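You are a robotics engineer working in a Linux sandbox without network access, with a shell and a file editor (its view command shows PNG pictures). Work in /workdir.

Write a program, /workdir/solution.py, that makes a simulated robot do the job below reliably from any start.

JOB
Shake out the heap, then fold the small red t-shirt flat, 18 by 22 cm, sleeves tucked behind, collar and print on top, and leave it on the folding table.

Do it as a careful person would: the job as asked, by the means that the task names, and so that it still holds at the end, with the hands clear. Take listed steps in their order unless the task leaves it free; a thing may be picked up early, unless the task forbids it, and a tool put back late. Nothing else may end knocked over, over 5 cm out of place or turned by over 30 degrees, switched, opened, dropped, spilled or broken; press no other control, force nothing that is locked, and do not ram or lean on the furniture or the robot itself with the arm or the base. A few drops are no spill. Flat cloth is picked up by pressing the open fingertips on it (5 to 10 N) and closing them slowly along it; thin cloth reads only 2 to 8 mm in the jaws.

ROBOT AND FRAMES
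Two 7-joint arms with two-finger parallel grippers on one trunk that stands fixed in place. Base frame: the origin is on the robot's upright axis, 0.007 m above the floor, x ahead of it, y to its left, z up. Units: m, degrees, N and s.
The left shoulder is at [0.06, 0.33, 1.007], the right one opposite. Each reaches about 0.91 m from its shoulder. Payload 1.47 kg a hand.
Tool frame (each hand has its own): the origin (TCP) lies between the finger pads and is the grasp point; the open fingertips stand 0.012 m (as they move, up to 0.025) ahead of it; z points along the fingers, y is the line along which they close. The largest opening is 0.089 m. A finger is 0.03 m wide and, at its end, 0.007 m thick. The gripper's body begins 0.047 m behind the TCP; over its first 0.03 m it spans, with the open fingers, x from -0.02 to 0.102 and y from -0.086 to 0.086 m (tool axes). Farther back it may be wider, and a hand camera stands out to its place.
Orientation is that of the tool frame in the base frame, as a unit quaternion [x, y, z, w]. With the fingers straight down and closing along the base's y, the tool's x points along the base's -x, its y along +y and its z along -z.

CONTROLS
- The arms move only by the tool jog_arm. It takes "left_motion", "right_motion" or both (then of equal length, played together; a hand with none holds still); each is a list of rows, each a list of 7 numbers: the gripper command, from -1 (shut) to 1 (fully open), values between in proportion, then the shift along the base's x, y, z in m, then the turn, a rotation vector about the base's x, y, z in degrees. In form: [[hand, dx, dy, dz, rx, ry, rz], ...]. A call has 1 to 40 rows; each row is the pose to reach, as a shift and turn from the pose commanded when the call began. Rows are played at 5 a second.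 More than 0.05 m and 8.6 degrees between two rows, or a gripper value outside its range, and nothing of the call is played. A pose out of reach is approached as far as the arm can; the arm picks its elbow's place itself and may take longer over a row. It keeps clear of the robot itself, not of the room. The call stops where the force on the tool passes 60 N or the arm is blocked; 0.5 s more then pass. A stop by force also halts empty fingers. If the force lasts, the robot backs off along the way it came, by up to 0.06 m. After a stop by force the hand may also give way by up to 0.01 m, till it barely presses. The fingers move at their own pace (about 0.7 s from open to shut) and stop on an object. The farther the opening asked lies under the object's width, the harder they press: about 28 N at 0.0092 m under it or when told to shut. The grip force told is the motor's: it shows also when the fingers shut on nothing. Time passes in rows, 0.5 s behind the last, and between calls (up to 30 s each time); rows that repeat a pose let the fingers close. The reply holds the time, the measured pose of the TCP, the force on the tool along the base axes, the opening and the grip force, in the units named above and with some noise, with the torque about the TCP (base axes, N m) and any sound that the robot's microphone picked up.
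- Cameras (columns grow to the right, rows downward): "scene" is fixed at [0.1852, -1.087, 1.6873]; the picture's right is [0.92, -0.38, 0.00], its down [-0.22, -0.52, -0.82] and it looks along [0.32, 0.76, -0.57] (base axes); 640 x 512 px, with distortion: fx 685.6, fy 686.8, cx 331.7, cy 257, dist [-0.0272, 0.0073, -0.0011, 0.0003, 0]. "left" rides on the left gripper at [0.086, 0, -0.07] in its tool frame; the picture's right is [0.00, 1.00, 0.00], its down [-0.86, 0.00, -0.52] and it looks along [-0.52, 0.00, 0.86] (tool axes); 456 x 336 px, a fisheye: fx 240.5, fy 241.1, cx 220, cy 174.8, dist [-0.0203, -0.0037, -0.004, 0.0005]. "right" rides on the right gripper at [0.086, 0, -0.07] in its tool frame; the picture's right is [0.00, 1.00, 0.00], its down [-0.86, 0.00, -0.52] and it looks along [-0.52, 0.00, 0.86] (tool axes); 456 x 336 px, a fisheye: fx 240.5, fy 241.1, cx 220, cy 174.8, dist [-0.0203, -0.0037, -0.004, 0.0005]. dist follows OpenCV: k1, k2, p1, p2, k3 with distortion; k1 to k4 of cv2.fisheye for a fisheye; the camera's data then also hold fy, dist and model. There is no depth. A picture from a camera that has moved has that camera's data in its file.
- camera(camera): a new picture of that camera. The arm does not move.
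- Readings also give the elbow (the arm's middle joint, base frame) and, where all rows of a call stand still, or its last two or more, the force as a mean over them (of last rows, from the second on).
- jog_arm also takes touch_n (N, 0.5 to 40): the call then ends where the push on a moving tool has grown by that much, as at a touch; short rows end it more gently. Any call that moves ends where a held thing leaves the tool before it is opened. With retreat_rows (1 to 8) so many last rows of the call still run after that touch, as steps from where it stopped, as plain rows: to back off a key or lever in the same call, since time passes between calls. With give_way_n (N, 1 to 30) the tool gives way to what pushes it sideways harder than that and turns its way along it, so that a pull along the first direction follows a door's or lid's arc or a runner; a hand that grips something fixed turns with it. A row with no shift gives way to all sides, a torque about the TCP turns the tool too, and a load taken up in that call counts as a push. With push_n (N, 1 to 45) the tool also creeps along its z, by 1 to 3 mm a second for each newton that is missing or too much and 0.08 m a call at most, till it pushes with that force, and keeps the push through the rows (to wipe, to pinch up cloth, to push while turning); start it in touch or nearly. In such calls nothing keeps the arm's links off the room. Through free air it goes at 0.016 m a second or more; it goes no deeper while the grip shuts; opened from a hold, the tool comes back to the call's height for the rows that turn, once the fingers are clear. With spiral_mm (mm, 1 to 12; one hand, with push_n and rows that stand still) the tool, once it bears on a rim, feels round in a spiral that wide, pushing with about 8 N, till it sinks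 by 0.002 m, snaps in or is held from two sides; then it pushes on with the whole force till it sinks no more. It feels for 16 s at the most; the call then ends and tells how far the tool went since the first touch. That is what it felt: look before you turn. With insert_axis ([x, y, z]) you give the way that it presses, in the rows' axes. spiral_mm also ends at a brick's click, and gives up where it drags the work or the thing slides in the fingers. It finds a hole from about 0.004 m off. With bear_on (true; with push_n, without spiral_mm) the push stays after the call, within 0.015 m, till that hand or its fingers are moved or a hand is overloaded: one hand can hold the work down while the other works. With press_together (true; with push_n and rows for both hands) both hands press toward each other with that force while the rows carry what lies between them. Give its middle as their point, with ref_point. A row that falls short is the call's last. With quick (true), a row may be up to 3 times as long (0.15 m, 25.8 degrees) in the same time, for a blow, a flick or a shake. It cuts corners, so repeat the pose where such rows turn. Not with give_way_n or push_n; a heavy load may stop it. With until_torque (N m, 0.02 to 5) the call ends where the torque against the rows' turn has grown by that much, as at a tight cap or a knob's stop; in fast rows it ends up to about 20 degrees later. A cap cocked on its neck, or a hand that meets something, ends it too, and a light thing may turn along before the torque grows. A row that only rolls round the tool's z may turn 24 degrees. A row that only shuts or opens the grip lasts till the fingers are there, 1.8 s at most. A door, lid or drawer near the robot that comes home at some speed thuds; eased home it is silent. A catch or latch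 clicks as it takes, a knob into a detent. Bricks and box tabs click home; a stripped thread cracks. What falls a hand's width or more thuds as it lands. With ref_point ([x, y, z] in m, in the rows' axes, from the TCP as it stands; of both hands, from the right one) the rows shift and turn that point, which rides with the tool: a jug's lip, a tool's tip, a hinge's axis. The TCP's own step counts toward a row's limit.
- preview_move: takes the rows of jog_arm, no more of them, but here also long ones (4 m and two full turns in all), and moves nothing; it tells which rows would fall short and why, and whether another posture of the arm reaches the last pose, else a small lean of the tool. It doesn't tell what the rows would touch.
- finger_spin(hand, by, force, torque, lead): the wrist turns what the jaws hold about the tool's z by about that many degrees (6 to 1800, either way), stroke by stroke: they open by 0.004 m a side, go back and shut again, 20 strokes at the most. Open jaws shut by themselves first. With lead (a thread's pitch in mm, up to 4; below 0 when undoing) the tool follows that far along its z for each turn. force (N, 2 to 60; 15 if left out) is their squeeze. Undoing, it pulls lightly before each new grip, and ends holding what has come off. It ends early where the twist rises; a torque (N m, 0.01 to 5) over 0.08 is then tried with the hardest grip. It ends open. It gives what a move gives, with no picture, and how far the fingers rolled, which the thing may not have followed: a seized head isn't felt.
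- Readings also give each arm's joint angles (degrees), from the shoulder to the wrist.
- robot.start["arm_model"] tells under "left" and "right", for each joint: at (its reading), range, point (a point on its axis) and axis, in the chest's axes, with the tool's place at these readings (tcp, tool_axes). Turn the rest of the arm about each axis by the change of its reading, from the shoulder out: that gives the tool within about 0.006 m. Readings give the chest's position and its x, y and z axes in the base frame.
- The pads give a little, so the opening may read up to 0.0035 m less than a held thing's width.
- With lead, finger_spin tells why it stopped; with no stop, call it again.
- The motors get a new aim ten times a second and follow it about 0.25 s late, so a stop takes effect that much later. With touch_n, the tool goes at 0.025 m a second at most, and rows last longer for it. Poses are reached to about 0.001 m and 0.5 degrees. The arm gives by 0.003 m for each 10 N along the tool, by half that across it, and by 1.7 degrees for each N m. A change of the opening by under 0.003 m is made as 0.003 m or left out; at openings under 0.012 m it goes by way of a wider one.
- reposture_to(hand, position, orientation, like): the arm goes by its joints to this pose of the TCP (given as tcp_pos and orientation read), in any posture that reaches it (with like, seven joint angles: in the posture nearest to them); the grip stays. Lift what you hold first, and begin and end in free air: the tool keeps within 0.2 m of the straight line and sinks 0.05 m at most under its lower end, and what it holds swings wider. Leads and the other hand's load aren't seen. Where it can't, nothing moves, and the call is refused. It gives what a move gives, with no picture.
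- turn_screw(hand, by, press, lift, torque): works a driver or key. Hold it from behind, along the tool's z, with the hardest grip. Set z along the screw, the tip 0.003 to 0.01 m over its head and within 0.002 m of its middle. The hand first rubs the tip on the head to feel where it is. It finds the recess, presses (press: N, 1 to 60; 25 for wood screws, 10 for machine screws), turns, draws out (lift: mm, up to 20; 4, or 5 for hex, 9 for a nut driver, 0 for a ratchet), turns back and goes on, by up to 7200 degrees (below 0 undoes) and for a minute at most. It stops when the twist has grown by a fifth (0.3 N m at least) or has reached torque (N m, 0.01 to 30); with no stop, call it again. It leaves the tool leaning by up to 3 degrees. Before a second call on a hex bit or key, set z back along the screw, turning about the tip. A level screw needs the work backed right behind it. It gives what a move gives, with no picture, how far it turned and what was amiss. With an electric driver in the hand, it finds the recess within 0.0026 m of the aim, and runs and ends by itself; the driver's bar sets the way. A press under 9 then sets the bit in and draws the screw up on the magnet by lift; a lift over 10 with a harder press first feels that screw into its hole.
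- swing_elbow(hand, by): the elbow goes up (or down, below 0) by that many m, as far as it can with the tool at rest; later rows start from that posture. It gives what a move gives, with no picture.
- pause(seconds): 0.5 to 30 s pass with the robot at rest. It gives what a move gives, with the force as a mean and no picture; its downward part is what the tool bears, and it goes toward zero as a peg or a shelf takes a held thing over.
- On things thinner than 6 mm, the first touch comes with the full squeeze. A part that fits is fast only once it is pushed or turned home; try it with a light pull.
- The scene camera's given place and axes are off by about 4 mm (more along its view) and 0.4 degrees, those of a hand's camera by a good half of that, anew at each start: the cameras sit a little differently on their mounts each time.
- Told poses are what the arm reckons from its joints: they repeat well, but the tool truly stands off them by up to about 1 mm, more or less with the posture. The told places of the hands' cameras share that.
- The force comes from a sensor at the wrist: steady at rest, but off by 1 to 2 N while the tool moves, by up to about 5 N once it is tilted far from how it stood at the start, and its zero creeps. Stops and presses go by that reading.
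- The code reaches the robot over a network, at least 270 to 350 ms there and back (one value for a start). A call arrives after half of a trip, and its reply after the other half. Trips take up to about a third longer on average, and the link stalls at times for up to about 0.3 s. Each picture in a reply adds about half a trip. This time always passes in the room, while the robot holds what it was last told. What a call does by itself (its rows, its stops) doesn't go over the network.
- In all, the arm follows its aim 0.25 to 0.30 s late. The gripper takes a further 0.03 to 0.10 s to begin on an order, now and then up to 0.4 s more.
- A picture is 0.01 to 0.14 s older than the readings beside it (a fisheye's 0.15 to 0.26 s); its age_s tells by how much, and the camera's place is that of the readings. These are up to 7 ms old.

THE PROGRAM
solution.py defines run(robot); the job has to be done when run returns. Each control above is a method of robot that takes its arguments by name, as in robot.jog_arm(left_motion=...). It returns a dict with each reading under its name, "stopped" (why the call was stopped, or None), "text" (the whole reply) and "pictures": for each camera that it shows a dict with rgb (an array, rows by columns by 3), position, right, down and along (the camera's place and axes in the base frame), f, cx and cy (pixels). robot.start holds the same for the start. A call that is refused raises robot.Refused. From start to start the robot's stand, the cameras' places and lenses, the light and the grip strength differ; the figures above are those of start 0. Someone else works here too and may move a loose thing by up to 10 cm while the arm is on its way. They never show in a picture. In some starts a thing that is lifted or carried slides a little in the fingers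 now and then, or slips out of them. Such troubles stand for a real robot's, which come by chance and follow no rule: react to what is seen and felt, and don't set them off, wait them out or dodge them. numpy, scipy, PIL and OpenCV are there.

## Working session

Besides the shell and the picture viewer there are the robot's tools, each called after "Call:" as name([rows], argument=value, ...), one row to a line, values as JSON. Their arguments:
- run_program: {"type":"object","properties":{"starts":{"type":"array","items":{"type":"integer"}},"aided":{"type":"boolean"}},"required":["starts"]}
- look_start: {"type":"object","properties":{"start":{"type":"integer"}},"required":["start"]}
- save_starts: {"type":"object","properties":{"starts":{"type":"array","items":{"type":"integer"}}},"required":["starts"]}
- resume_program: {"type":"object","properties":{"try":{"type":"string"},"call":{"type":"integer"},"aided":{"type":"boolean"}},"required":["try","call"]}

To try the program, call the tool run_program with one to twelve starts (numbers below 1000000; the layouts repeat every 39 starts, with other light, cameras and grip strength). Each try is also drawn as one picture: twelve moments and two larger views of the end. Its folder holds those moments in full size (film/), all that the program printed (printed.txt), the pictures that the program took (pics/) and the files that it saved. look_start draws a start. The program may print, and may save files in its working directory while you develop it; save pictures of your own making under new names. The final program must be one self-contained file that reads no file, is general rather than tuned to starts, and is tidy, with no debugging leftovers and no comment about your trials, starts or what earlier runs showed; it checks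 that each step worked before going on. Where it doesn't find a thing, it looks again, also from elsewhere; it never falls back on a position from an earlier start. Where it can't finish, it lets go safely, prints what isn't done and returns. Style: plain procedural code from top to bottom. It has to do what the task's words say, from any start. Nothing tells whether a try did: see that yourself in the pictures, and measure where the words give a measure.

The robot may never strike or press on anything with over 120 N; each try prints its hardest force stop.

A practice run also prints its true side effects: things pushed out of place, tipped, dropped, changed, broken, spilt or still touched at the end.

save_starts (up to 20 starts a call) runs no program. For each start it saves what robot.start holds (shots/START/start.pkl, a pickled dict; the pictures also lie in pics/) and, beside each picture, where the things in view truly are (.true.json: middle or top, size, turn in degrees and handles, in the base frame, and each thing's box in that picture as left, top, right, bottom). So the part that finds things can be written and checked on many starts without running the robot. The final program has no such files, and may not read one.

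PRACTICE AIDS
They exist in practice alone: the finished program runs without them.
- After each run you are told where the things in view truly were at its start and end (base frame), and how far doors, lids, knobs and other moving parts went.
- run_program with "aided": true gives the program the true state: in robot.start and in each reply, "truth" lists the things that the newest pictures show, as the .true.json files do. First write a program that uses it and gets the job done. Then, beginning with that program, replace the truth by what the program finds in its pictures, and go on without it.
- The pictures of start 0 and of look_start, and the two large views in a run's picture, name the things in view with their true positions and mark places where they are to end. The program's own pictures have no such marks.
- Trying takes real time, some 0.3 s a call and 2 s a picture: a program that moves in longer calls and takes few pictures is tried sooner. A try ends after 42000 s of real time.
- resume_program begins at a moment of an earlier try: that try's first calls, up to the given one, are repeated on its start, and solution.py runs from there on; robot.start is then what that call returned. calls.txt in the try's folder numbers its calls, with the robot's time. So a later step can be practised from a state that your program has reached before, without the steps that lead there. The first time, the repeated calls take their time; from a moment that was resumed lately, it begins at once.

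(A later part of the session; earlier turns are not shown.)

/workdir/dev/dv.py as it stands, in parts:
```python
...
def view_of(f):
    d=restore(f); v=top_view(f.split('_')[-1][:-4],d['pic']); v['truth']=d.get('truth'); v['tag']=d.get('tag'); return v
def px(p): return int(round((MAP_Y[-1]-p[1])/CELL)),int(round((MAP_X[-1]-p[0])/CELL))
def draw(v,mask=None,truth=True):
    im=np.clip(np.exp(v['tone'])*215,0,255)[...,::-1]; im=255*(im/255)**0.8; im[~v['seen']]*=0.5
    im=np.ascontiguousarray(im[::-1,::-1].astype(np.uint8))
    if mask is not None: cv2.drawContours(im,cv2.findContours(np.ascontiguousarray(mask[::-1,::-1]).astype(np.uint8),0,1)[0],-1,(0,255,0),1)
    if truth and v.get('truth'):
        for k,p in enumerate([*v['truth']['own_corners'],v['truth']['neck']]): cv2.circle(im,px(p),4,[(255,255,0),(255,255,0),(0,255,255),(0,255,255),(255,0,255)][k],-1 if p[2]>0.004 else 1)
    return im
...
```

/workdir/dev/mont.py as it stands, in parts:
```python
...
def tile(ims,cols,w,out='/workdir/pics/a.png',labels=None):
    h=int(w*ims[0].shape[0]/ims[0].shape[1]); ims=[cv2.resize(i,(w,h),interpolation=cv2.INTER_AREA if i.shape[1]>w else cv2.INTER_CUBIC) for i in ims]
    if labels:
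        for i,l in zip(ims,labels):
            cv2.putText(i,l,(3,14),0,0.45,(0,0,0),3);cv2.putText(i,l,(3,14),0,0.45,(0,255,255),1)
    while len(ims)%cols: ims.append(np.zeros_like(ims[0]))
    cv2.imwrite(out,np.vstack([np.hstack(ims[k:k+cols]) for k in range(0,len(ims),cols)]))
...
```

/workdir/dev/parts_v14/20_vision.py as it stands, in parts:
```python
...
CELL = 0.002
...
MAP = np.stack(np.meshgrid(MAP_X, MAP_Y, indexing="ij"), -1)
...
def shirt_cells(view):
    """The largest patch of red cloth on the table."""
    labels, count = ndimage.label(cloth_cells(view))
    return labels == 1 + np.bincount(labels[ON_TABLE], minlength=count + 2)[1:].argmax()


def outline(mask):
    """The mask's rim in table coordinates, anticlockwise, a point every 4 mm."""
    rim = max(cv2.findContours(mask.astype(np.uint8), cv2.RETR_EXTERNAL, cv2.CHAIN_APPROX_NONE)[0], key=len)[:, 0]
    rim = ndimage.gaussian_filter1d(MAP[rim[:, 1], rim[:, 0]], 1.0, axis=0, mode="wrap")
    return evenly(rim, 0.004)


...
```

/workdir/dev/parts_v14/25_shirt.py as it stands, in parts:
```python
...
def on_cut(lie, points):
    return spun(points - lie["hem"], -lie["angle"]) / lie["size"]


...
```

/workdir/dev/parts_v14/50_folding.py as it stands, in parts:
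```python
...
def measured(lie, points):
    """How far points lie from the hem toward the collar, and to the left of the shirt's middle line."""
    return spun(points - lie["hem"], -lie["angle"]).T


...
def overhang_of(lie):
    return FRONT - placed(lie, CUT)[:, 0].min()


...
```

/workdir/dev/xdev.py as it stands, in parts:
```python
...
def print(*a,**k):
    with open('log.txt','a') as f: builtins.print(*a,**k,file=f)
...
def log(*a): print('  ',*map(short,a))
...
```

View /workdir/pics/a.png

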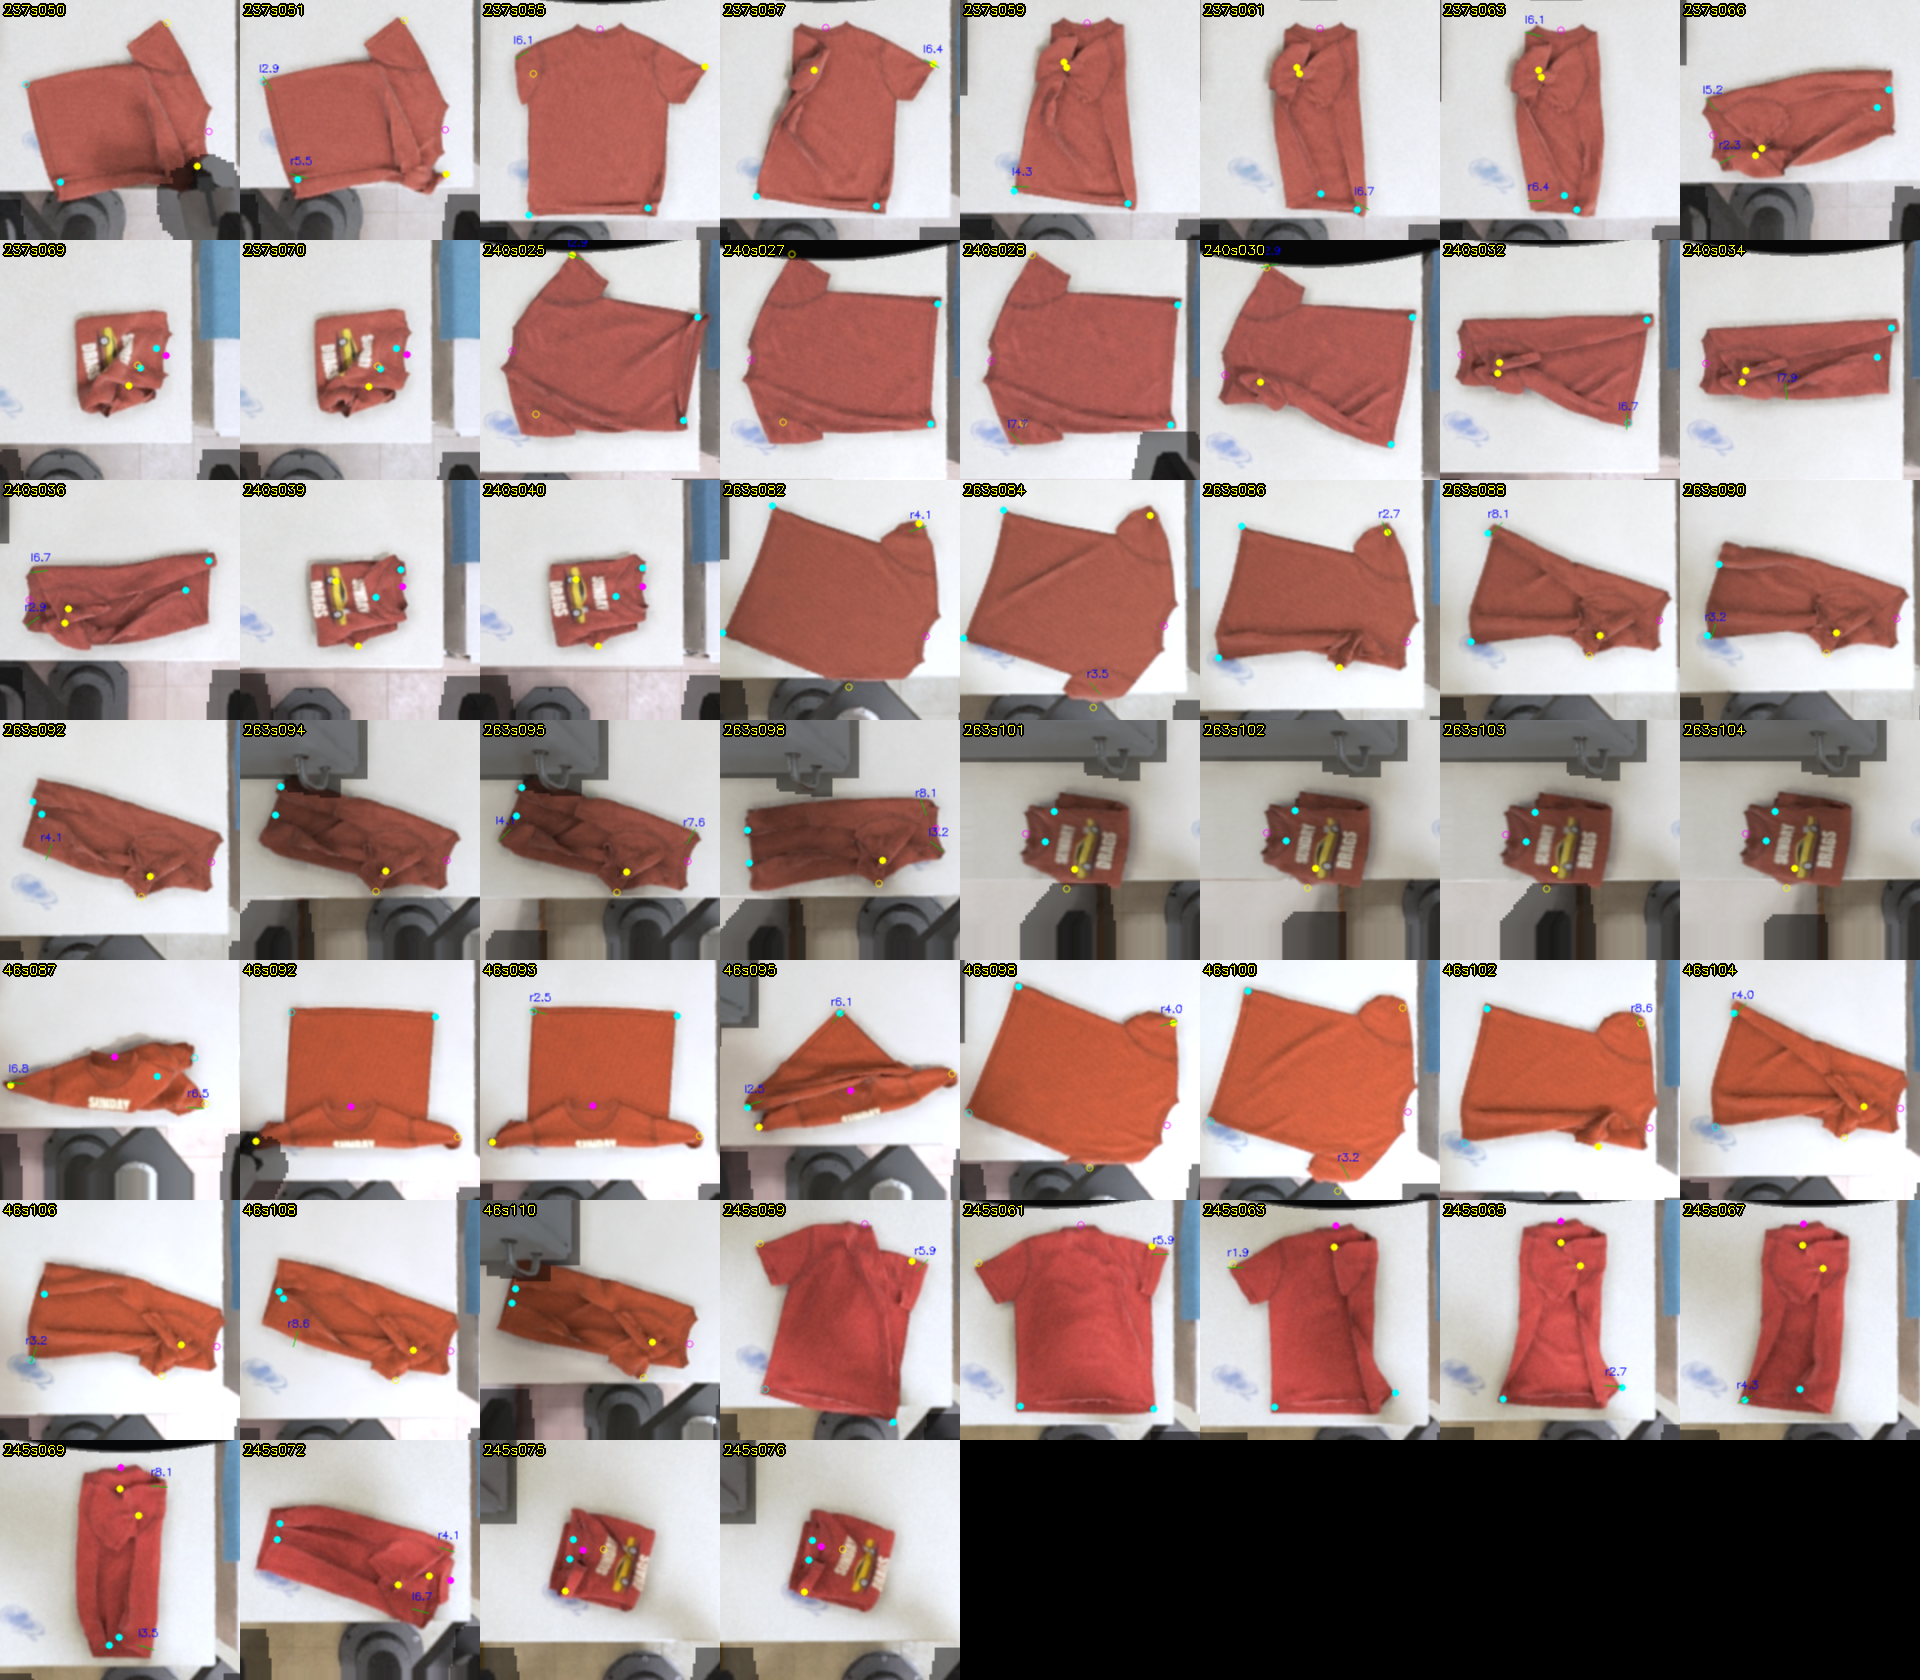

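```bash
cd /workdir/dev; cat parts/25_shirt.py; cat dv.py; cat tops.py
```

```text
# ---------------------------------------------------------------- recognising the shirt

# The shirt's cut as it lies face down: x from the hem to the collar, y to the wearer's left.
LENGTH = 0.42
WIDTH, HEIGHT = 0.18, 0.22
HALF_CUT = {"hem": (0.0, 0.155), "armpit": (0.247, 0.152), "cuff": (0.233, 0.196), "sleeve": (0.315, 0.246),
            "shoulder": (0.378, 0.15), "collar": (LENGTH, 0.048), "neck": (0.404, 0.026)}
CUT = np.vstack([np.array(list(HALF_CUT.values())) * [1, -1], list(HALF_CUT.values())[::-1]])
STRIP = np.array([(0, -1), (0.4, -1), (LENGTH, -0.53), (LENGTH, 0.53), (0.4, 1), (0, 1)]) * [1, WIDTH / 2]
PRINT_MIDDLE, PRINT_SIZE = np.array([0.287, 0.0]), np.array([0.115, 0.135])


def normals_of(rim):
    return -across(unit(np.roll(rim, -2, 0) - np.roll(rim, 2, 0)).T).T


def pattern_of(polygon):
    rim = evenly(polygon, 0.004)
    return cKDTree(rim), normals_of(rim)


SPREAD = pattern_of(CUT)


def spun(points, degrees):
    return np.asarray(points) @ np.array([heading(degrees), heading(degrees + 90)])


def placed(lie, points):
    """Where points of the cut are on the table when the shirt lies so."""
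    return lie["hem"] + lie["size"] * spun(points, lie["angle"])


def on_cut(lie, points):
    return spun(points - lie["hem"], -lie["angle"]) / lie["size"]


def cells_within(polygon):
    corners = np.round((polygon - MAP[0, 0]) / CELL).astype(np.int32)[:, ::-1]
    return cv2.fillPoly(np.zeros(MAP.shape[:2], np.uint8), [corners], 1) > 0


def print_cells(view):
    """Cells of the shirt that show the white lettering or the yellow car."""
    green, inner = view["tone"][..., 1], morph(view["shirt"], cv2.MORPH_ERODE, 0.006) & view["seen"]
    return inner & (green > 0.45 * np.median(green[view["shirt"]]))


def likely_lies(rim, weight, pattern, angles):
    """Placements of the cut that many stretches of a rim vote for."""
    normals, lies = normals_of(rim), []
    for angle in angles:
        mine, its = np.nonzero(normals @ spun(pattern[1], angle).T > 0.95)
        cells = np.round((rim[mine] - spun(pattern[0].data[its] - [0.24, 0], angle)) / 0.005).astype(int)
        low = cells.min(0)
        votes = np.zeros(cells.max(0) - low + 1, np.float32)
        np.add.at(votes, tuple((cells - low).T), weight[mine])
        votes = cv2.GaussianBlur(votes, (0, 0), 1.3)
        middle = (np.unravel_index(votes.argmax(), votes.shape) + low) * 0.005
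        lies.append((votes.max(), {"hem": middle - 0.24 * heading(angle), "angle": angle, "size": 1.0}))
    return [lie for _, lie in sorted(lies, key=lambda option: -option[0])[:36]]


def agreement(lie, rim, pattern, slack):
    """For each rim point: how well it lies on the cut's rim, how far outside that it is, and the normal there."""
    points = on_cut(lie, rim)
    nearest = pattern[0].query(points)[1]
    offset, normals = points - pattern[0].data[nearest], pattern[1][nearest]
    aligned = np.clip(((normals_of(points) * normals).sum(1) - 0.75) / 0.2, 0, 1)
    return aligned * np.exp(-(offset ** 2).sum(1) / (2 * slack ** 2)), (offset * normals).sum(1), normals


def refined(lie, rim, weight, pattern):
    """The lie shifted, turned and sized to fit the rim closely."""
    for slack in (0.012, 0.01, 0.008, 0.006, 0.006):
        match, outside, normals = agreement(lie, rim, pattern, slack)
        points = on_cut(lie, rim)
        slopes = np.column_stack([normals, (across(points.T).T * normals).sum(1), (points * normals).sum(1)])
        weighted = slopes.T * match * weight
        step = np.linalg.solve(weighted @ slopes + np.diag([0.3, 0.3, 0.02, 0.6]),
                               weighted @ outside + [0, 0, 0, 0.6 * (1 - lie["size"])])
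        lie = {"hem": placed(lie, step[:2]), "angle": lie["angle"] + np.degrees(step[2]),
               "size": float(np.clip(lie["size"] + step[3], 0.93, 1.07))}
    return lie


def face_up_under_collar(view, lie):
    """Whether a shirt with its hem at the back lies face up. Its collar's end may have fallen back over it.

    That end then shows the lettering right at the fold if the rest lies face down, and else it covers the print."""
    points, green = on_cut(lie, MAP), view["tone"][..., 1]
    end = np.mean([points[view["shirt"] & (abs(points[..., 1] - y) < 0.01), 0].max(initial=0) for y in (-0.07, 0.07)])
    pale = view["seen"] & (abs(points[..., 1]) < 0.045) & (green > 0.55 * np.median(green[view["shirt"]]))
    at_fold, further_in = np.histogram(end - points[pale, 0], [0.006, 0.075, 0.16])[0]
    return further_in > 40 or at_fold < 20 and end < 0.32


def recognise(view, expected=None):
    """How the shirt's flat part lies: place, turn and size, which face is up, and how sure that is.

    `expected` is how it should lie after the last throw, if that is known."""
    rim = outline(view["shirt"])
    weight = np.interp(rim[:, 0], [FRONT + 0.03, FRONT + 0.07], [0.25, 1.0])
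    printed, best = print_cells(view), None
    for lie in likely_lies(rim, weight, SPREAD, range(0, 360, 5)) + [expected] * bool(expected):
        lie = refined(lie, rim, weight, SPREAD)
        match = agreement(lie, rim, SPREAD, 0.007)[0]
        run = ndimage.uniform_filter1d(match, 25, mode="wrap")
        stray = view["shirt"] & ~morph(cells_within(placed(lie, CUT)), cv2.MORPH_DILATE, 0.012)
        zone = cells_within(placed(lie, PRINT_MIDDLE + 0.58 * PRINT_SIZE * [(1, 1), (-1, 1), (-1, -1), (1, -1)]))
        shown, astray = (printed & zone).sum() * CELL ** 2, (printed & ~zone).sum() * CELL ** 2
        score = 0.004 * (match * run) @ weight - 12 * stray.sum() * CELL ** 2 + 40 * shown - 20 * astray
        if expected:
            off = np.linalg.norm(placed(lie, CUT) - placed(expected, CUT), axis=1).mean()
            score += np.interp(off, [0.05, 0.1, 0.25], [0.25, 0.1, -0.1])
        if best is None or score > best["score"]:
            best = {**lie, "score": score, "face_up": shown > 0.0002, "rim": rim, "match": match}
    if abs(wrap(best["angle"])) > 150:
        best["face_up"] = face_up_under_collar(view, best)
    return {**best, "sure": bool(best["score"] > 0.33 and area_of(view["shirt"]) > 0.062)}


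def tracked(rim, expected, shape):
    """How the partly folded shirt lies, by the shape that its rim last had; None if little is left of that."""
    weight, pattern = np.ones(len(rim)), pattern_of(shape)
    guesses = [expected] + likely_lies(rim, weight, pattern, expected["angle"] + np.arange(-30, 31, 5))
    lies = [refined(lie, rim, weight, pattern) for lie in guesses]
    scores = [agreement(lie, rim, pattern, 0.012)[0].mean()
              - min(np.linalg.norm(placed(lie, STRIP) - placed(expected, STRIP), axis=1).mean(), 0.06) for lie in lies]
    log("tracked", max(scores), lies[np.argmax(scores)])
    return lies[np.argmax(scores)] if max(scores) > 0.33 else None
"""dev helpers that load the solution's parts"""
import sys,re
from util import *
import util
from mont import tile
for f in sorted(glob.glob('/workdir/dev/parts/*.py')): exec(compile(open(f).read(),f,'exec'))
def log(*a): pass
def restore(f):
    d=pickle.load(open(f,'rb'))
    st=d.get('start') or load(int(re.search(r'_start(\d+)',f).group(1))%39)
    rig.update(start=st,now=d['r'],grip={h:1 for h in HANDS}); set_frame(np.degrees(np.arctan2(d['R'][1,0],d['R'][0,0])),d['o'])
    return d
def view_of(f):
    d=restore(f); v=top_view(f.split('_')[-1][:-4],d['pic']); v['truth']=d.get('truth'); v['tag']=d.get('tag'); return v
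def px(p): return int(round((MAP_Y[-1]-p[1])/CELL)),int(round((MAP_X[-1]-p[0])/CELL))
def draw(v,mask=None,truth=True):
    im=np.clip(np.exp(v['tone'])*215,0,255)[...,::-1]; im=255*(im/255)**0.8; im[~v['seen']]*=0.5
    im=np.ascontiguousarray(im[::-1,::-1].astype(np.uint8))
    if mask is not None: cv2.drawContours(im,cv2.findContours(np.ascontiguousarray(mask[::-1,::-1]).astype(np.uint8),0,1)[0],-1,(0,255,0),1)
    if truth and v.get('truth'):
        for k,p in enumerate([*v['truth']['own_corners'],v['truth']['neck']]): cv2.circle(im,px(p),4,[(255,255,0),(255,255,0),(0,255,255),(0,255,255),(255,0,255)][k],-1 if p[2]>0.004 else 1)
    return im
def crop(im): return im[40:335,170:540]
if __name__=='__main__':
    ims=[];fs=sys.argv[3:]
    for f in fs:
        v=view_of(f); ims.append(crop(draw(v,shirt_cells(v))))
    tile(ims,int(sys.argv[1]),int(sys.argv[2]),labels=[f.split('start')[-1][:-4] for f in fs])
"""tops.py cols width run... : top views of runs with the pinch places"""
from dv import *
def jogs(d):
    out=[]
    with open(d+'/jogs.pk','rb') as f:
        try:
            while 1: out.append(pickle.load(f))
        except EOFError: return out
if __name__=='__main__':
  ims=[];lab=[]
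  for r in sys.argv[3:]:
    d=r if '/' in r else '../runs/'+r; J=jogs(d); fs=sorted(glob.glob(d+'/s*_top_*')); T=[pickle.load(open(f,'rb'))['r']['t'] for f in fs]+[1e9]
    for k,f in enumerate(fs):
        if k and T[k]-T[k-1]<7: continue
        v=view_of(f); im=draw(v,None); nxt=[t for t in T if t>T[k]+7][0]
        for a,kw,b in J:
            if 'push_n' in kw and T[k]<b['t']<nxt:
                for h in HANDS:
                    if h+'_motion' in kw:
                        p=to_table(b[h+'_tcp_pos']); y=(rig['axes'].T@Rotation.from_quat(b[h+'_orientation']).as_matrix())[:,1]*0.02
                        cv2.line(im,px(p-y),px(p+y),(0,200,0),2); cv2.putText(im,f"{h[0]}{b[h+'_gripper_width']*1000:.1f}",px(p+[0.025,0.02,0]),0,0.45,(255,0,0),1)
        ims.append(crop(im)); lab.append(r.split('start')[-1]+f.split('/')[-1][:4]+f" {T[k]:.0f}s")
  tile(ims,int(sys.argv[1]),int(sys.argv[2]),labels=lab)
```

```bash
cd /workdir/dev; cat > t115.py <<'E'
"""state at the start of folding vs. outcome"""
from tops import *
ims=[];lab=[];out=[]
for d in sorted(sum([glob.glob(f'../runs/{p}_start*') for p in sys.argv[1:]],[])):
    n=int(d.split('start')[-1]); L=open(d+'/log.txt').read().split('\n')
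    for i,l in enumerate(L):
        if not l.strip().startswith('marks'): continue
        nxt=[x.strip() for x in L[i+1:i+6]]
        if not any(x.startswith('tracked') for x in nxt[:3]): continue
        b=[x.split() for x in L[:i] if x.startswith('==')]
        res='?'
        strip=''
        for x in L[i+1:]:
            x=x.strip()
            if x.startswith('strip') and not strip: strip=x[6:17]
            if x.startswith('rect'): res=x
            if x.startswith(('done','Not')): res+=' '+x[:40]; break
            if x.startswith('lie '): res='restart'; break
        fs=[glob.glob(f'{d}/{x[1]}_*')[0] for x in b[-2:]]
        v=view_of(fs[-1])
        if int(b[-1][2][:-1])-int(b[-2][2][:-1])<7:
            w=view_of(fs[0]); v['tone']=np.where(w['seen'][...,None],w['tone'],v['tone']); v['seen']|=w['seen']
        s=shirt_cells(v); c=px(MAP[s].mean(0))
        ims.append(cv2.getRectSubPix(draw(v,None),(290,290),tuple(map(float,c)))); lab.append(f"{d[9:11]}.{n}{b[-1][1]} {'OK' if 'done' in res else '?' if res=='?' else 'BAD'}")
        print(lab[-1],b[-1][3],l.strip()[6:],'|',strip,'|',res)
tile(ims,9,210,labels=lab)
E
python3 t115.py 031 033
```

```text
31.198s034 BAD 0.9 1 2 6 5 3 1 4 28 3 3 7 3 2 12 4 12 | 0.188 0.416 | rect 0.201 0.208 0.775 64.920 0.006 0.012 Not the fold is off size, 20 by 21 cm
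31.200s021 BAD 0.89 4 3 4 4 4 3 3 15 13 2 3 2 3 2 3 21 | 0.161 0.420 | rect 0.194 0.212 0.797 72.320 0.012 0.001 Not the fold is lopsided
31.205s028 BAD 0.89 3 2 6 2 2 26 27 29 2 2 3 2 4 28 27 26 |  | restart
31.205s056 ? 0.91 1 2 3 2 1 5 1 12 2 2 3 1 1 9 1 26 | 0.165 0.425 | ?
31.206s022 OK 0.93 8 1 6 3 2 2 7 28 1 1 6 4 2 11 7 10 | 0.181 0.423 | rect 0.176 0.207 0.829 65.040 0.010 0.004 done None
31.211s026 BAD 0.93 2 3 3 2 3 2 2 21 3 4 7 3 3 2 2 28 | 0.153 0.429 | rect 0.159 0.213 0.853 71.920 0.006 0.009 Not the fold is off size, 16 by 21 cm
31.218s015 OK 0.91 2 2 2 2 2 1 5 17 3 2 4 4 2 2 5 26 | 0.168 0.418 | rect 0.183 0.217 0.843 72.320 0.011 0.009 done None
31.218s069 ? 0.9 8 4 3 1 2 2 3 30 2 3 4 3 4 1 3 19 | 0.184 0.432 | ?
31.224s040 BAD 0.86 19 3 1 1 5 5 7 5 4 3 2 2 2 2 7 23 | 0.190 0.423 | rect 0.200 0.208 0.848 64.400 0.018 0.022 Not the fold is lopsided
33.234s017 OK 0.9 8 1 4 0 2 20 28 29 9 1 5 2 1 34 28 24 | 0.176 0.390 | rect 0.180 0.222 0.903 100.720 0.016 0.005 done None
33.234s050 OK 0.9 17 14 2 4 2 9 2 28 7 15 5 2 6 8 2 30 | 0.165 0.434 | rect 0.179 0.212 0.875 87.200 0.006 -0.007 done None
33.234s088 OK 0.91 28 16 9 5 1 3 2 3 2 1 2 3 1 3 2 30 | 0.190 0.435 | rect 0.197 0.222 0.876 93.280 0.002 0.013 done None
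33.236s078 BAD 0.95 2 1 1 2 3 1 2 14 3 2 3 2 1 1 2 30 | 0.182 0.449 | rect 0.189 0.219 0.881 86.760 0.026 0.002 Not the fold is lopsided
33.237s015 OK 0.91 2 1 2 2 5 1 1 32 3 2 1 1 2 1 1 22 | 0.176 0.430 | rect 0.187 0.210 0.866 72.400 0.007 0.006 done None
33.237s055 BAD 0.94 3 1 2 3 4 1 1 10 8 1 6 2 3 5 1 30 | 0.203 0.431 | rect 0.222 0.217 0.836 73.720 0.029 -0.000 Not the fold is off size, 22 by 22 cm
33.237s094 ? 0.81 18 7 1 3 3 5 6 31 13 16 22 7 8 22 6 8 | 0.194 0.426 | ?
33.239s023 BAD 0.94 2 1 0 5 3 1 2 14 2 3 6 5 2 1 2 26 | 0.178 0.447 | rect 0.213 0.209 0.852 71.920 0.005 0.004 Not the fold is off size, 21 by 21 cm
33.239s051 BAD 0.91 5 1 4 1 2 9 4 33 8 2 2 3 1 4 4 5 | 0.191 0.436 | rect 0.204 0.225 0.874 109.000 0.010 0.013 Not the fold is off size, 20 by 22 cm
33.239s082 BAD 0.89 8 2 4 7 1 15 3 26 2 6 15 0 2 3 3 28 | 0.185 0.427 | rect 0.183 0.241 0.892 101.480 0.016 0.002 Not the fold is off size, 18 by 24 cm
33.240s028 BAD 0.92 6 1 3 2 2 4 1 14 3 1 6 4 4 4 1 28 | 0.171 0.449 | rect 0.191 0.215 0.808 66.000 0.019 0.013 Not the fold is lopsided
33.240s093 ? 0.91 32 22 16 7 4 4 1 12 12 3 6 3 0 6 1 29 | 0.171 0.441 | ?
33.244s017 OK 0.88 1 2 6 2 6 2 2 25 1 3 3 3 7 2 2 11 | 0.168 0.423 | rect 0.189 0.210 0.858 64.000 0.014 0.017 done None
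33.244s071 OK 0.93 5 2 2 2 3 2 8 30 18 4 3 3 3 7 8 30 | 0.174 0.438 | rect 0.184 0.223 0.835 69.120 0.002 0.016 done None
33.245s017 OK 0.95 4 2 6 1 3 1 3 35 2 2 7 13 8 3 3 21 | 0.177 0.434 | rect 0.183 0.210 0.830 61.440 0.008 0.012 done None
33.245s061 BAD 0.9 4 2 4 2 6 2 2 31 4 2 2 7 14 3 2 4 | 0.195 0.432 | rect 59.640 Not the print does not lie open on top
33.254s045 OK 1.0 5 3 6 3 1 2 2 30 6 2 2 5 2 3 2 29 | 0.181 0.436 | rect 0.182 0.221 0.913 91.680 0.007 0.009 done None
33.263s034 BAD 0.91 6 4 2 3 6 2 3 18 1 1 2 6 7 3 3 27 | 0.166 0.446 | rect 0.201 0.220 0.826 82.480 0.025 0.018 Not the fold is off size, 20 by 22 cm
33.263s084 BAD 0.97 8 2 7 1 0 2 3 34 3 2 5 5 3 5 3 17 | 0.193 0.444 | rect 0.201 0.235 0.842 96.720 0.012 0.007 Not the fold is off size, 20 by 23 cm
33.46s030 OK 0.95 2 2 5 1 1 1 2 30 2 3 7 5 4 0 2 29 | 0.174 0.432 | rect 0.196 0.234 0.820 89.400 0.011 0.006 done None
33.46s100 ? 0.97 2 2 7 4 5 2 2 36 1 2 3 1 2 1 2 24 | 0.189 0.442 | ?
33.48s021 OK 0.91 3 2 1 1 3 24 6 31 5 2 1 2 1 3 6 29 | 0.175 0.429 | rect 0.183 0.224 0.886 97.960 0.002 0.011 done None
33.48s065 BAD 0.88 4 3 2 2 2 27 25 27 2 2 4 2 1 22 25 18 | 0.189 0.407 | rect 0.196 0.205 0.820 72.640 0.015 0.003 Not the fold is lopsided
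33.55s027 OK 0.89 2 6 2 2 2 2 9 11 3 5 6 4 1 12 9 21 | 0.166 0.420 | rect 0.187 0.208 0.843 71.400 0.010 0.012 done None
33.55s071 OK 0.98 2 4 8 5 6 2 3 32 2 3 6 4 1 2 3 31 | 0.179 0.444 | rect 0.192 0.217 0.852 69.200 0.001 0.009 done None
```

View /workdir/pics/a.png

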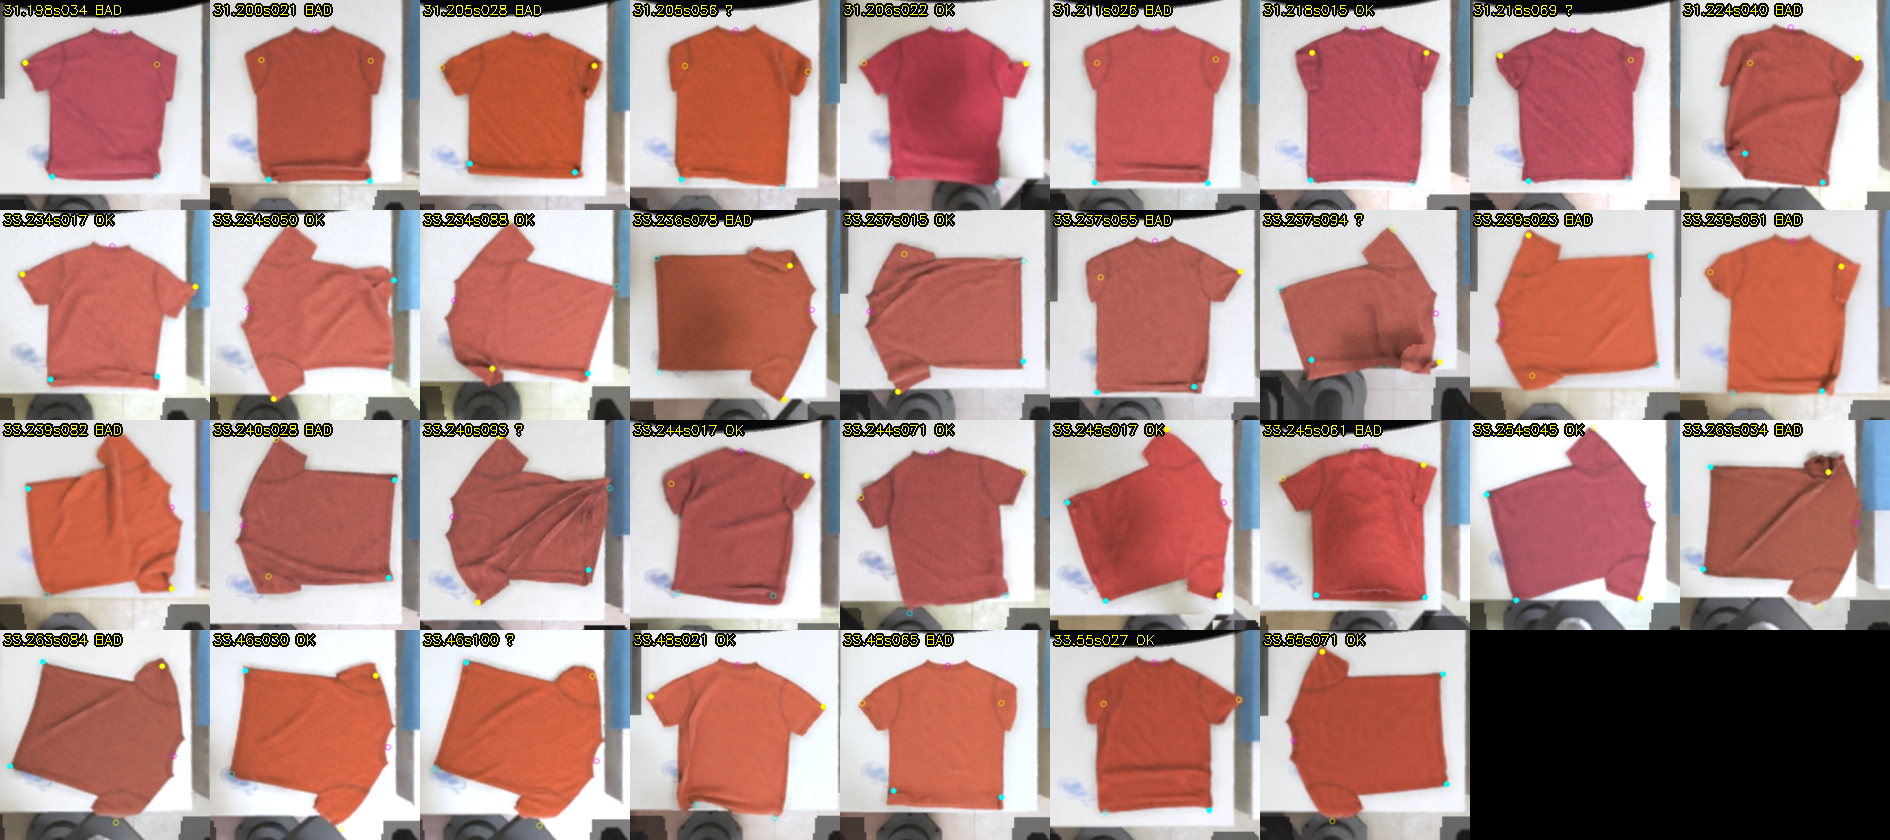

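```bash
cd /workdir/dev; cat > t116.py <<'E'
"""sleeve reach at the start of folding, what sticks out of the strip, outcome"""
from tops import *
def lie_in(s): return dict(hem=np.array(eval(re.search(r'hem:(\[.*?\])',s)[1])),angle=float(re.search(r'angle:([-\d.]+)',s)[1]),size=float(re.search(r'size:([-\d.]+)',s)[1]))
def merged(d,L,i):
    b=[x.split() for x in L[:i] if x.startswith('==')]
    fs=[glob.glob(f'{d}/{x[1]}_*')[0] for x in b[-2:]]
    v=view_of(fs[-1])
    if int(b[-1][2][:-1])-int(b[-2][2][:-1])<7:
        w=view_of(fs[0]); v['tone']=np.where(w['seen'][...,None],w['tone'],v['tone']); v['seen']|=w['seen']
    v['shirt']=shirt_cells(v); v['name']=b[-1][1]; return v
if __name__=='__main__':
 for d in sorted(sum([glob.glob(f'../runs/{p}_start*') for p in sys.argv[1:]],[])):
    n=int(d.split('start')[-1]); L=open(d+'/log.txt').read().split('\n')
    for i,l in enumerate(L):
        if not l.strip().startswith('marks'): continue
        t=[x for x in L[i+1:i+4] if x.strip().startswith('tracked')]
        if not t: continue
        v=merged(d,L,i); lie=lie_in(t[0]); p=on_cut(lie,outline(v['shirt'])); P=on_cut(lie,MAP[v['shirt']])
        reach=[round(1000*(s*p[p[:,0]>0.2,1]).max()) for s in(1,-1)]; ar=[round(1e4*CELL**2*((s*P[:,1]>0.16)&(P[:,0]>0.2)).sum()) for s in (1,-1)]
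        tips=(1000*on_cut(lie,v['truth']['own_corners'][2:,:2])[:,1]).round()
        res='?'; out=''
        for j in range(i+1,len(L)):
            x=L[j].strip()
            if x.startswith('strip') and not out:
                w=merged(d,L,j); a,b=measured(lie_in(x),outline(w['shirt']))
                out=[(round(1000*np.median(s*b[(abs(a-0.3)<0.08)&(s*b>0)])),round(1000*(s*b[a>0.2]).max()),round(1000*(s*b[a<0.2]).max())) for s in(1,-1)]
            if x.startswith('rect'): res=x[5:]
            if x.startswith(('done','Not')): res=x[:4]+' '+res; break
            if x.startswith('lie '): res='restart'; break
        print(f"{d[9:11]}.{n}{v['name']}",'reach',reach,'area',ar,'true',tips,'over %.3f'%overhang_of(lie),out,res)
E
python3 t116.py 031 033
```

```text
31.198s034 reach [245, 188] area [70, 34] true [ 235. -135.] over -0.034 [(74, 88, 87), (79, 88, 106)] Not  0.201 0.208 0.775 64.920 0.006 0.012
31.200s021 reach [186, 195] area [23, 36] true [ 144. -158.] over -0.007 [(73, 81, 75), (76, 82, 75)] Not  0.194 0.212 0.797 72.320 0.012 0.001
31.205s028 reach [238, 221] area [67, 63] true [ 238. -201.] over -0.059  restart
31.205s056 reach [179, 213] area [20, 51] true [ 135. -206.] over -0.029 [(73, 79, 89), (74, 77, 78)] ?
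31.206s022 reach [239, 226] area [68, 55] true [ 231. -223.] over 0.007 [(81, 90, 103), (77, 86, 81)] done 0.176 0.207 0.829 65.040 0.010 0.004
31.211s026 reach [193, 199] area [32, 36] true [ 158. -163.] over -0.018 [(68, 79, 77), (73, 75, 71)] Not  0.159 0.213 0.853 71.920 0.006 0.009
31.218s015 reach [190, 202] area [25, 33] true [ 146. -169.] over -0.023 [(79, 83, 83), (80, 81, 85)] done 0.183 0.217 0.843 72.320 0.011 0.009
31.218s069 reach [221, 187] area [50, 23] true [ 210. -150.] over -0.038 [(81, 86, 87), (84, 92, 99)] ?
31.224s040 reach [180, 203] area [16, 31] true [ 107. -186.] over -0.004 [(75, 85, 101), (80, 90, 93)] Not  0.200 0.208 0.848 64.400 0.018 0.022
33.234s017 reach [248, 245] area [74, 73] true [ 240. -244.] over 0.019 [(83, 85, 89), (81, 84, 87)] done 0.180 0.222 0.903 100.720 0.016 0.005
33.234s050 reach [253, 246] area [77, 76] true [ 245. -246.] over 0.013 [(76, 79, 78), (76, 86, 85)] done 0.179 0.212 0.875 87.200 0.006 -0.007
33.234s088 reach [214, 243] area [43, 72] true [ 161. -245.] over 0.031 [(82, 91, 95), (82, 89, 95)] done 0.197 0.222 0.876 93.280 0.002 0.013
33.236s078 reach [169, 242] area [2, 73] true [ 118. -243.] over 0.005 [(87, 92, 95), (82, 85, 87)] Not  0.189 0.219 0.881 86.760 0.026 0.002
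33.237s015 reach [226, 192] area [47, 26] true [ 219. -164.] over 0.033 [(85, 90, 88), (84, 85, 85)] done 0.187 0.210 0.866 72.400 0.007 0.006
33.237s055 reach [179, 244] area [19, 71] true [ 140. -245.] over -0.015 [(98, 108, 97), (92, 95, 97)] Not  0.222 0.217 0.836 73.720 0.029 -0.000
33.237s094 reach [245, 184] area [70, 14] true [ 242. -156.] over 0.074 [(92, 92, 93), (91, 97, 101)] ?
33.239s023 reach [185, 242] area [23, 74] true [ 148. -231.] over 0.066 [(80, 92, 93), (83, 86, 84)] Not  0.213 0.209 0.852 71.920 0.005 0.004
33.239s051 reach [231, 185] area [63, 16] true [ 218. -137.] over 0.007 [(92, 93, 88), (93, 98, 98)] Not  0.204 0.225 0.874 109.000 0.010 0.013
33.239s082 reach [247, 225] area [71, 64] true [ 232. -222.] over 0.006 [(87, 96, 90), (84, 92, 83)] Not  0.183 0.241 0.892 101.480 0.016 0.002
33.240s028 reach [184, 246] area [27, 73] true [ 136. -242.] over -0.022 [(80, 87, 88), (79, 80, 83)] Not  0.191 0.215 0.808 66.000 0.019 0.013
33.240s093 reach [235, 242] area [58, 67] true [ 232. -238.] over -0.038 [(83, 86, 87), (85, 87, 80)] ?
33.244s017 reach [224, 192] area [69, 17] true [ 201. -168.] over -0.031 [(79, 82, 81), (82, 86, 85)] done 0.189 0.210 0.858 64.000 0.014 0.017
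33.244s071 reach [223, 245] area [59, 73] true [ 214. -244.] over 0.028 [(80, 80, 87), (81, 86, 87)] done 0.184 0.223 0.835 69.120 0.002 0.016
33.245s017 reach [247, 242] area [78, 70] true [ 240. -236.] over -0.032 [(83, 89, 89), (79, 85, 87)] done 0.183 0.210 0.830 61.440 0.008 0.012
33.245s061 reach [246, 183] area [74, 12] true [ 240. -149.] over -0.030 [(95, 98, 97), (94, 100, 89)] Not  59.640
33.254s045 reach [242, 240] area [73, 65] true [ 241. -237.] over 0.005 [(83, 89, 91), (83, 86, 90)] done 0.182 0.221 0.913 91.680 0.007 0.009
33.263s034 reach [195, 219] area [31, 61] true [ 148. -227.] over 0.045 [(75, 85, 85), (77, 79, 80)] Not  0.201 0.220 0.826 82.480 0.025 0.018
33.263s084 reach [246, 210] area [78, 50] true [ 229. -217.] over 0.060 [(82, 85, 86), (86, 110, 90)] Not  0.201 0.235 0.842 96.720 0.012 0.007
33.46s030 reach [212, 241] area [44, 75] true [ 181. -248.] over 0.032 [(82, 85, 85), (79, 86, 89)] done 0.196 0.234 0.820 89.400 0.011 0.006
33.46s100 reach [226, 216] area [67, 51] true [ 209. -220.] over 0.052 [(83, 88, 88), (83, 104, 88)] ?
33.48s021 reach [247, 247] area [76, 78] true [ 237. -245.] over 0.013 [(83, 90, 89), (83, 85, 84)] done 0.183 0.224 0.886 97.960 0.002 0.011
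33.48s065 reach [242, 201] area [72, 51] true [ 234. -160.] over -0.005 [(85, 89, 95), (85, 95, 95)] Not  0.196 0.205 0.820 72.640 0.015 0.003
33.55s027 reach [185, 250] area [26, 69] true [ 136. -244.] over -0.045 [(80, 84, 82), (80, 82, 83)] done 0.187 0.208 0.843 71.400 0.010 0.012
33.55s071 reach [219, 247] area [69, 76] true [ 226. -236.] over 0.045 [(84, 92, 92), (82, 84, 86)] done 0.192 0.217 0.852 69.200 0.001 0.009
```

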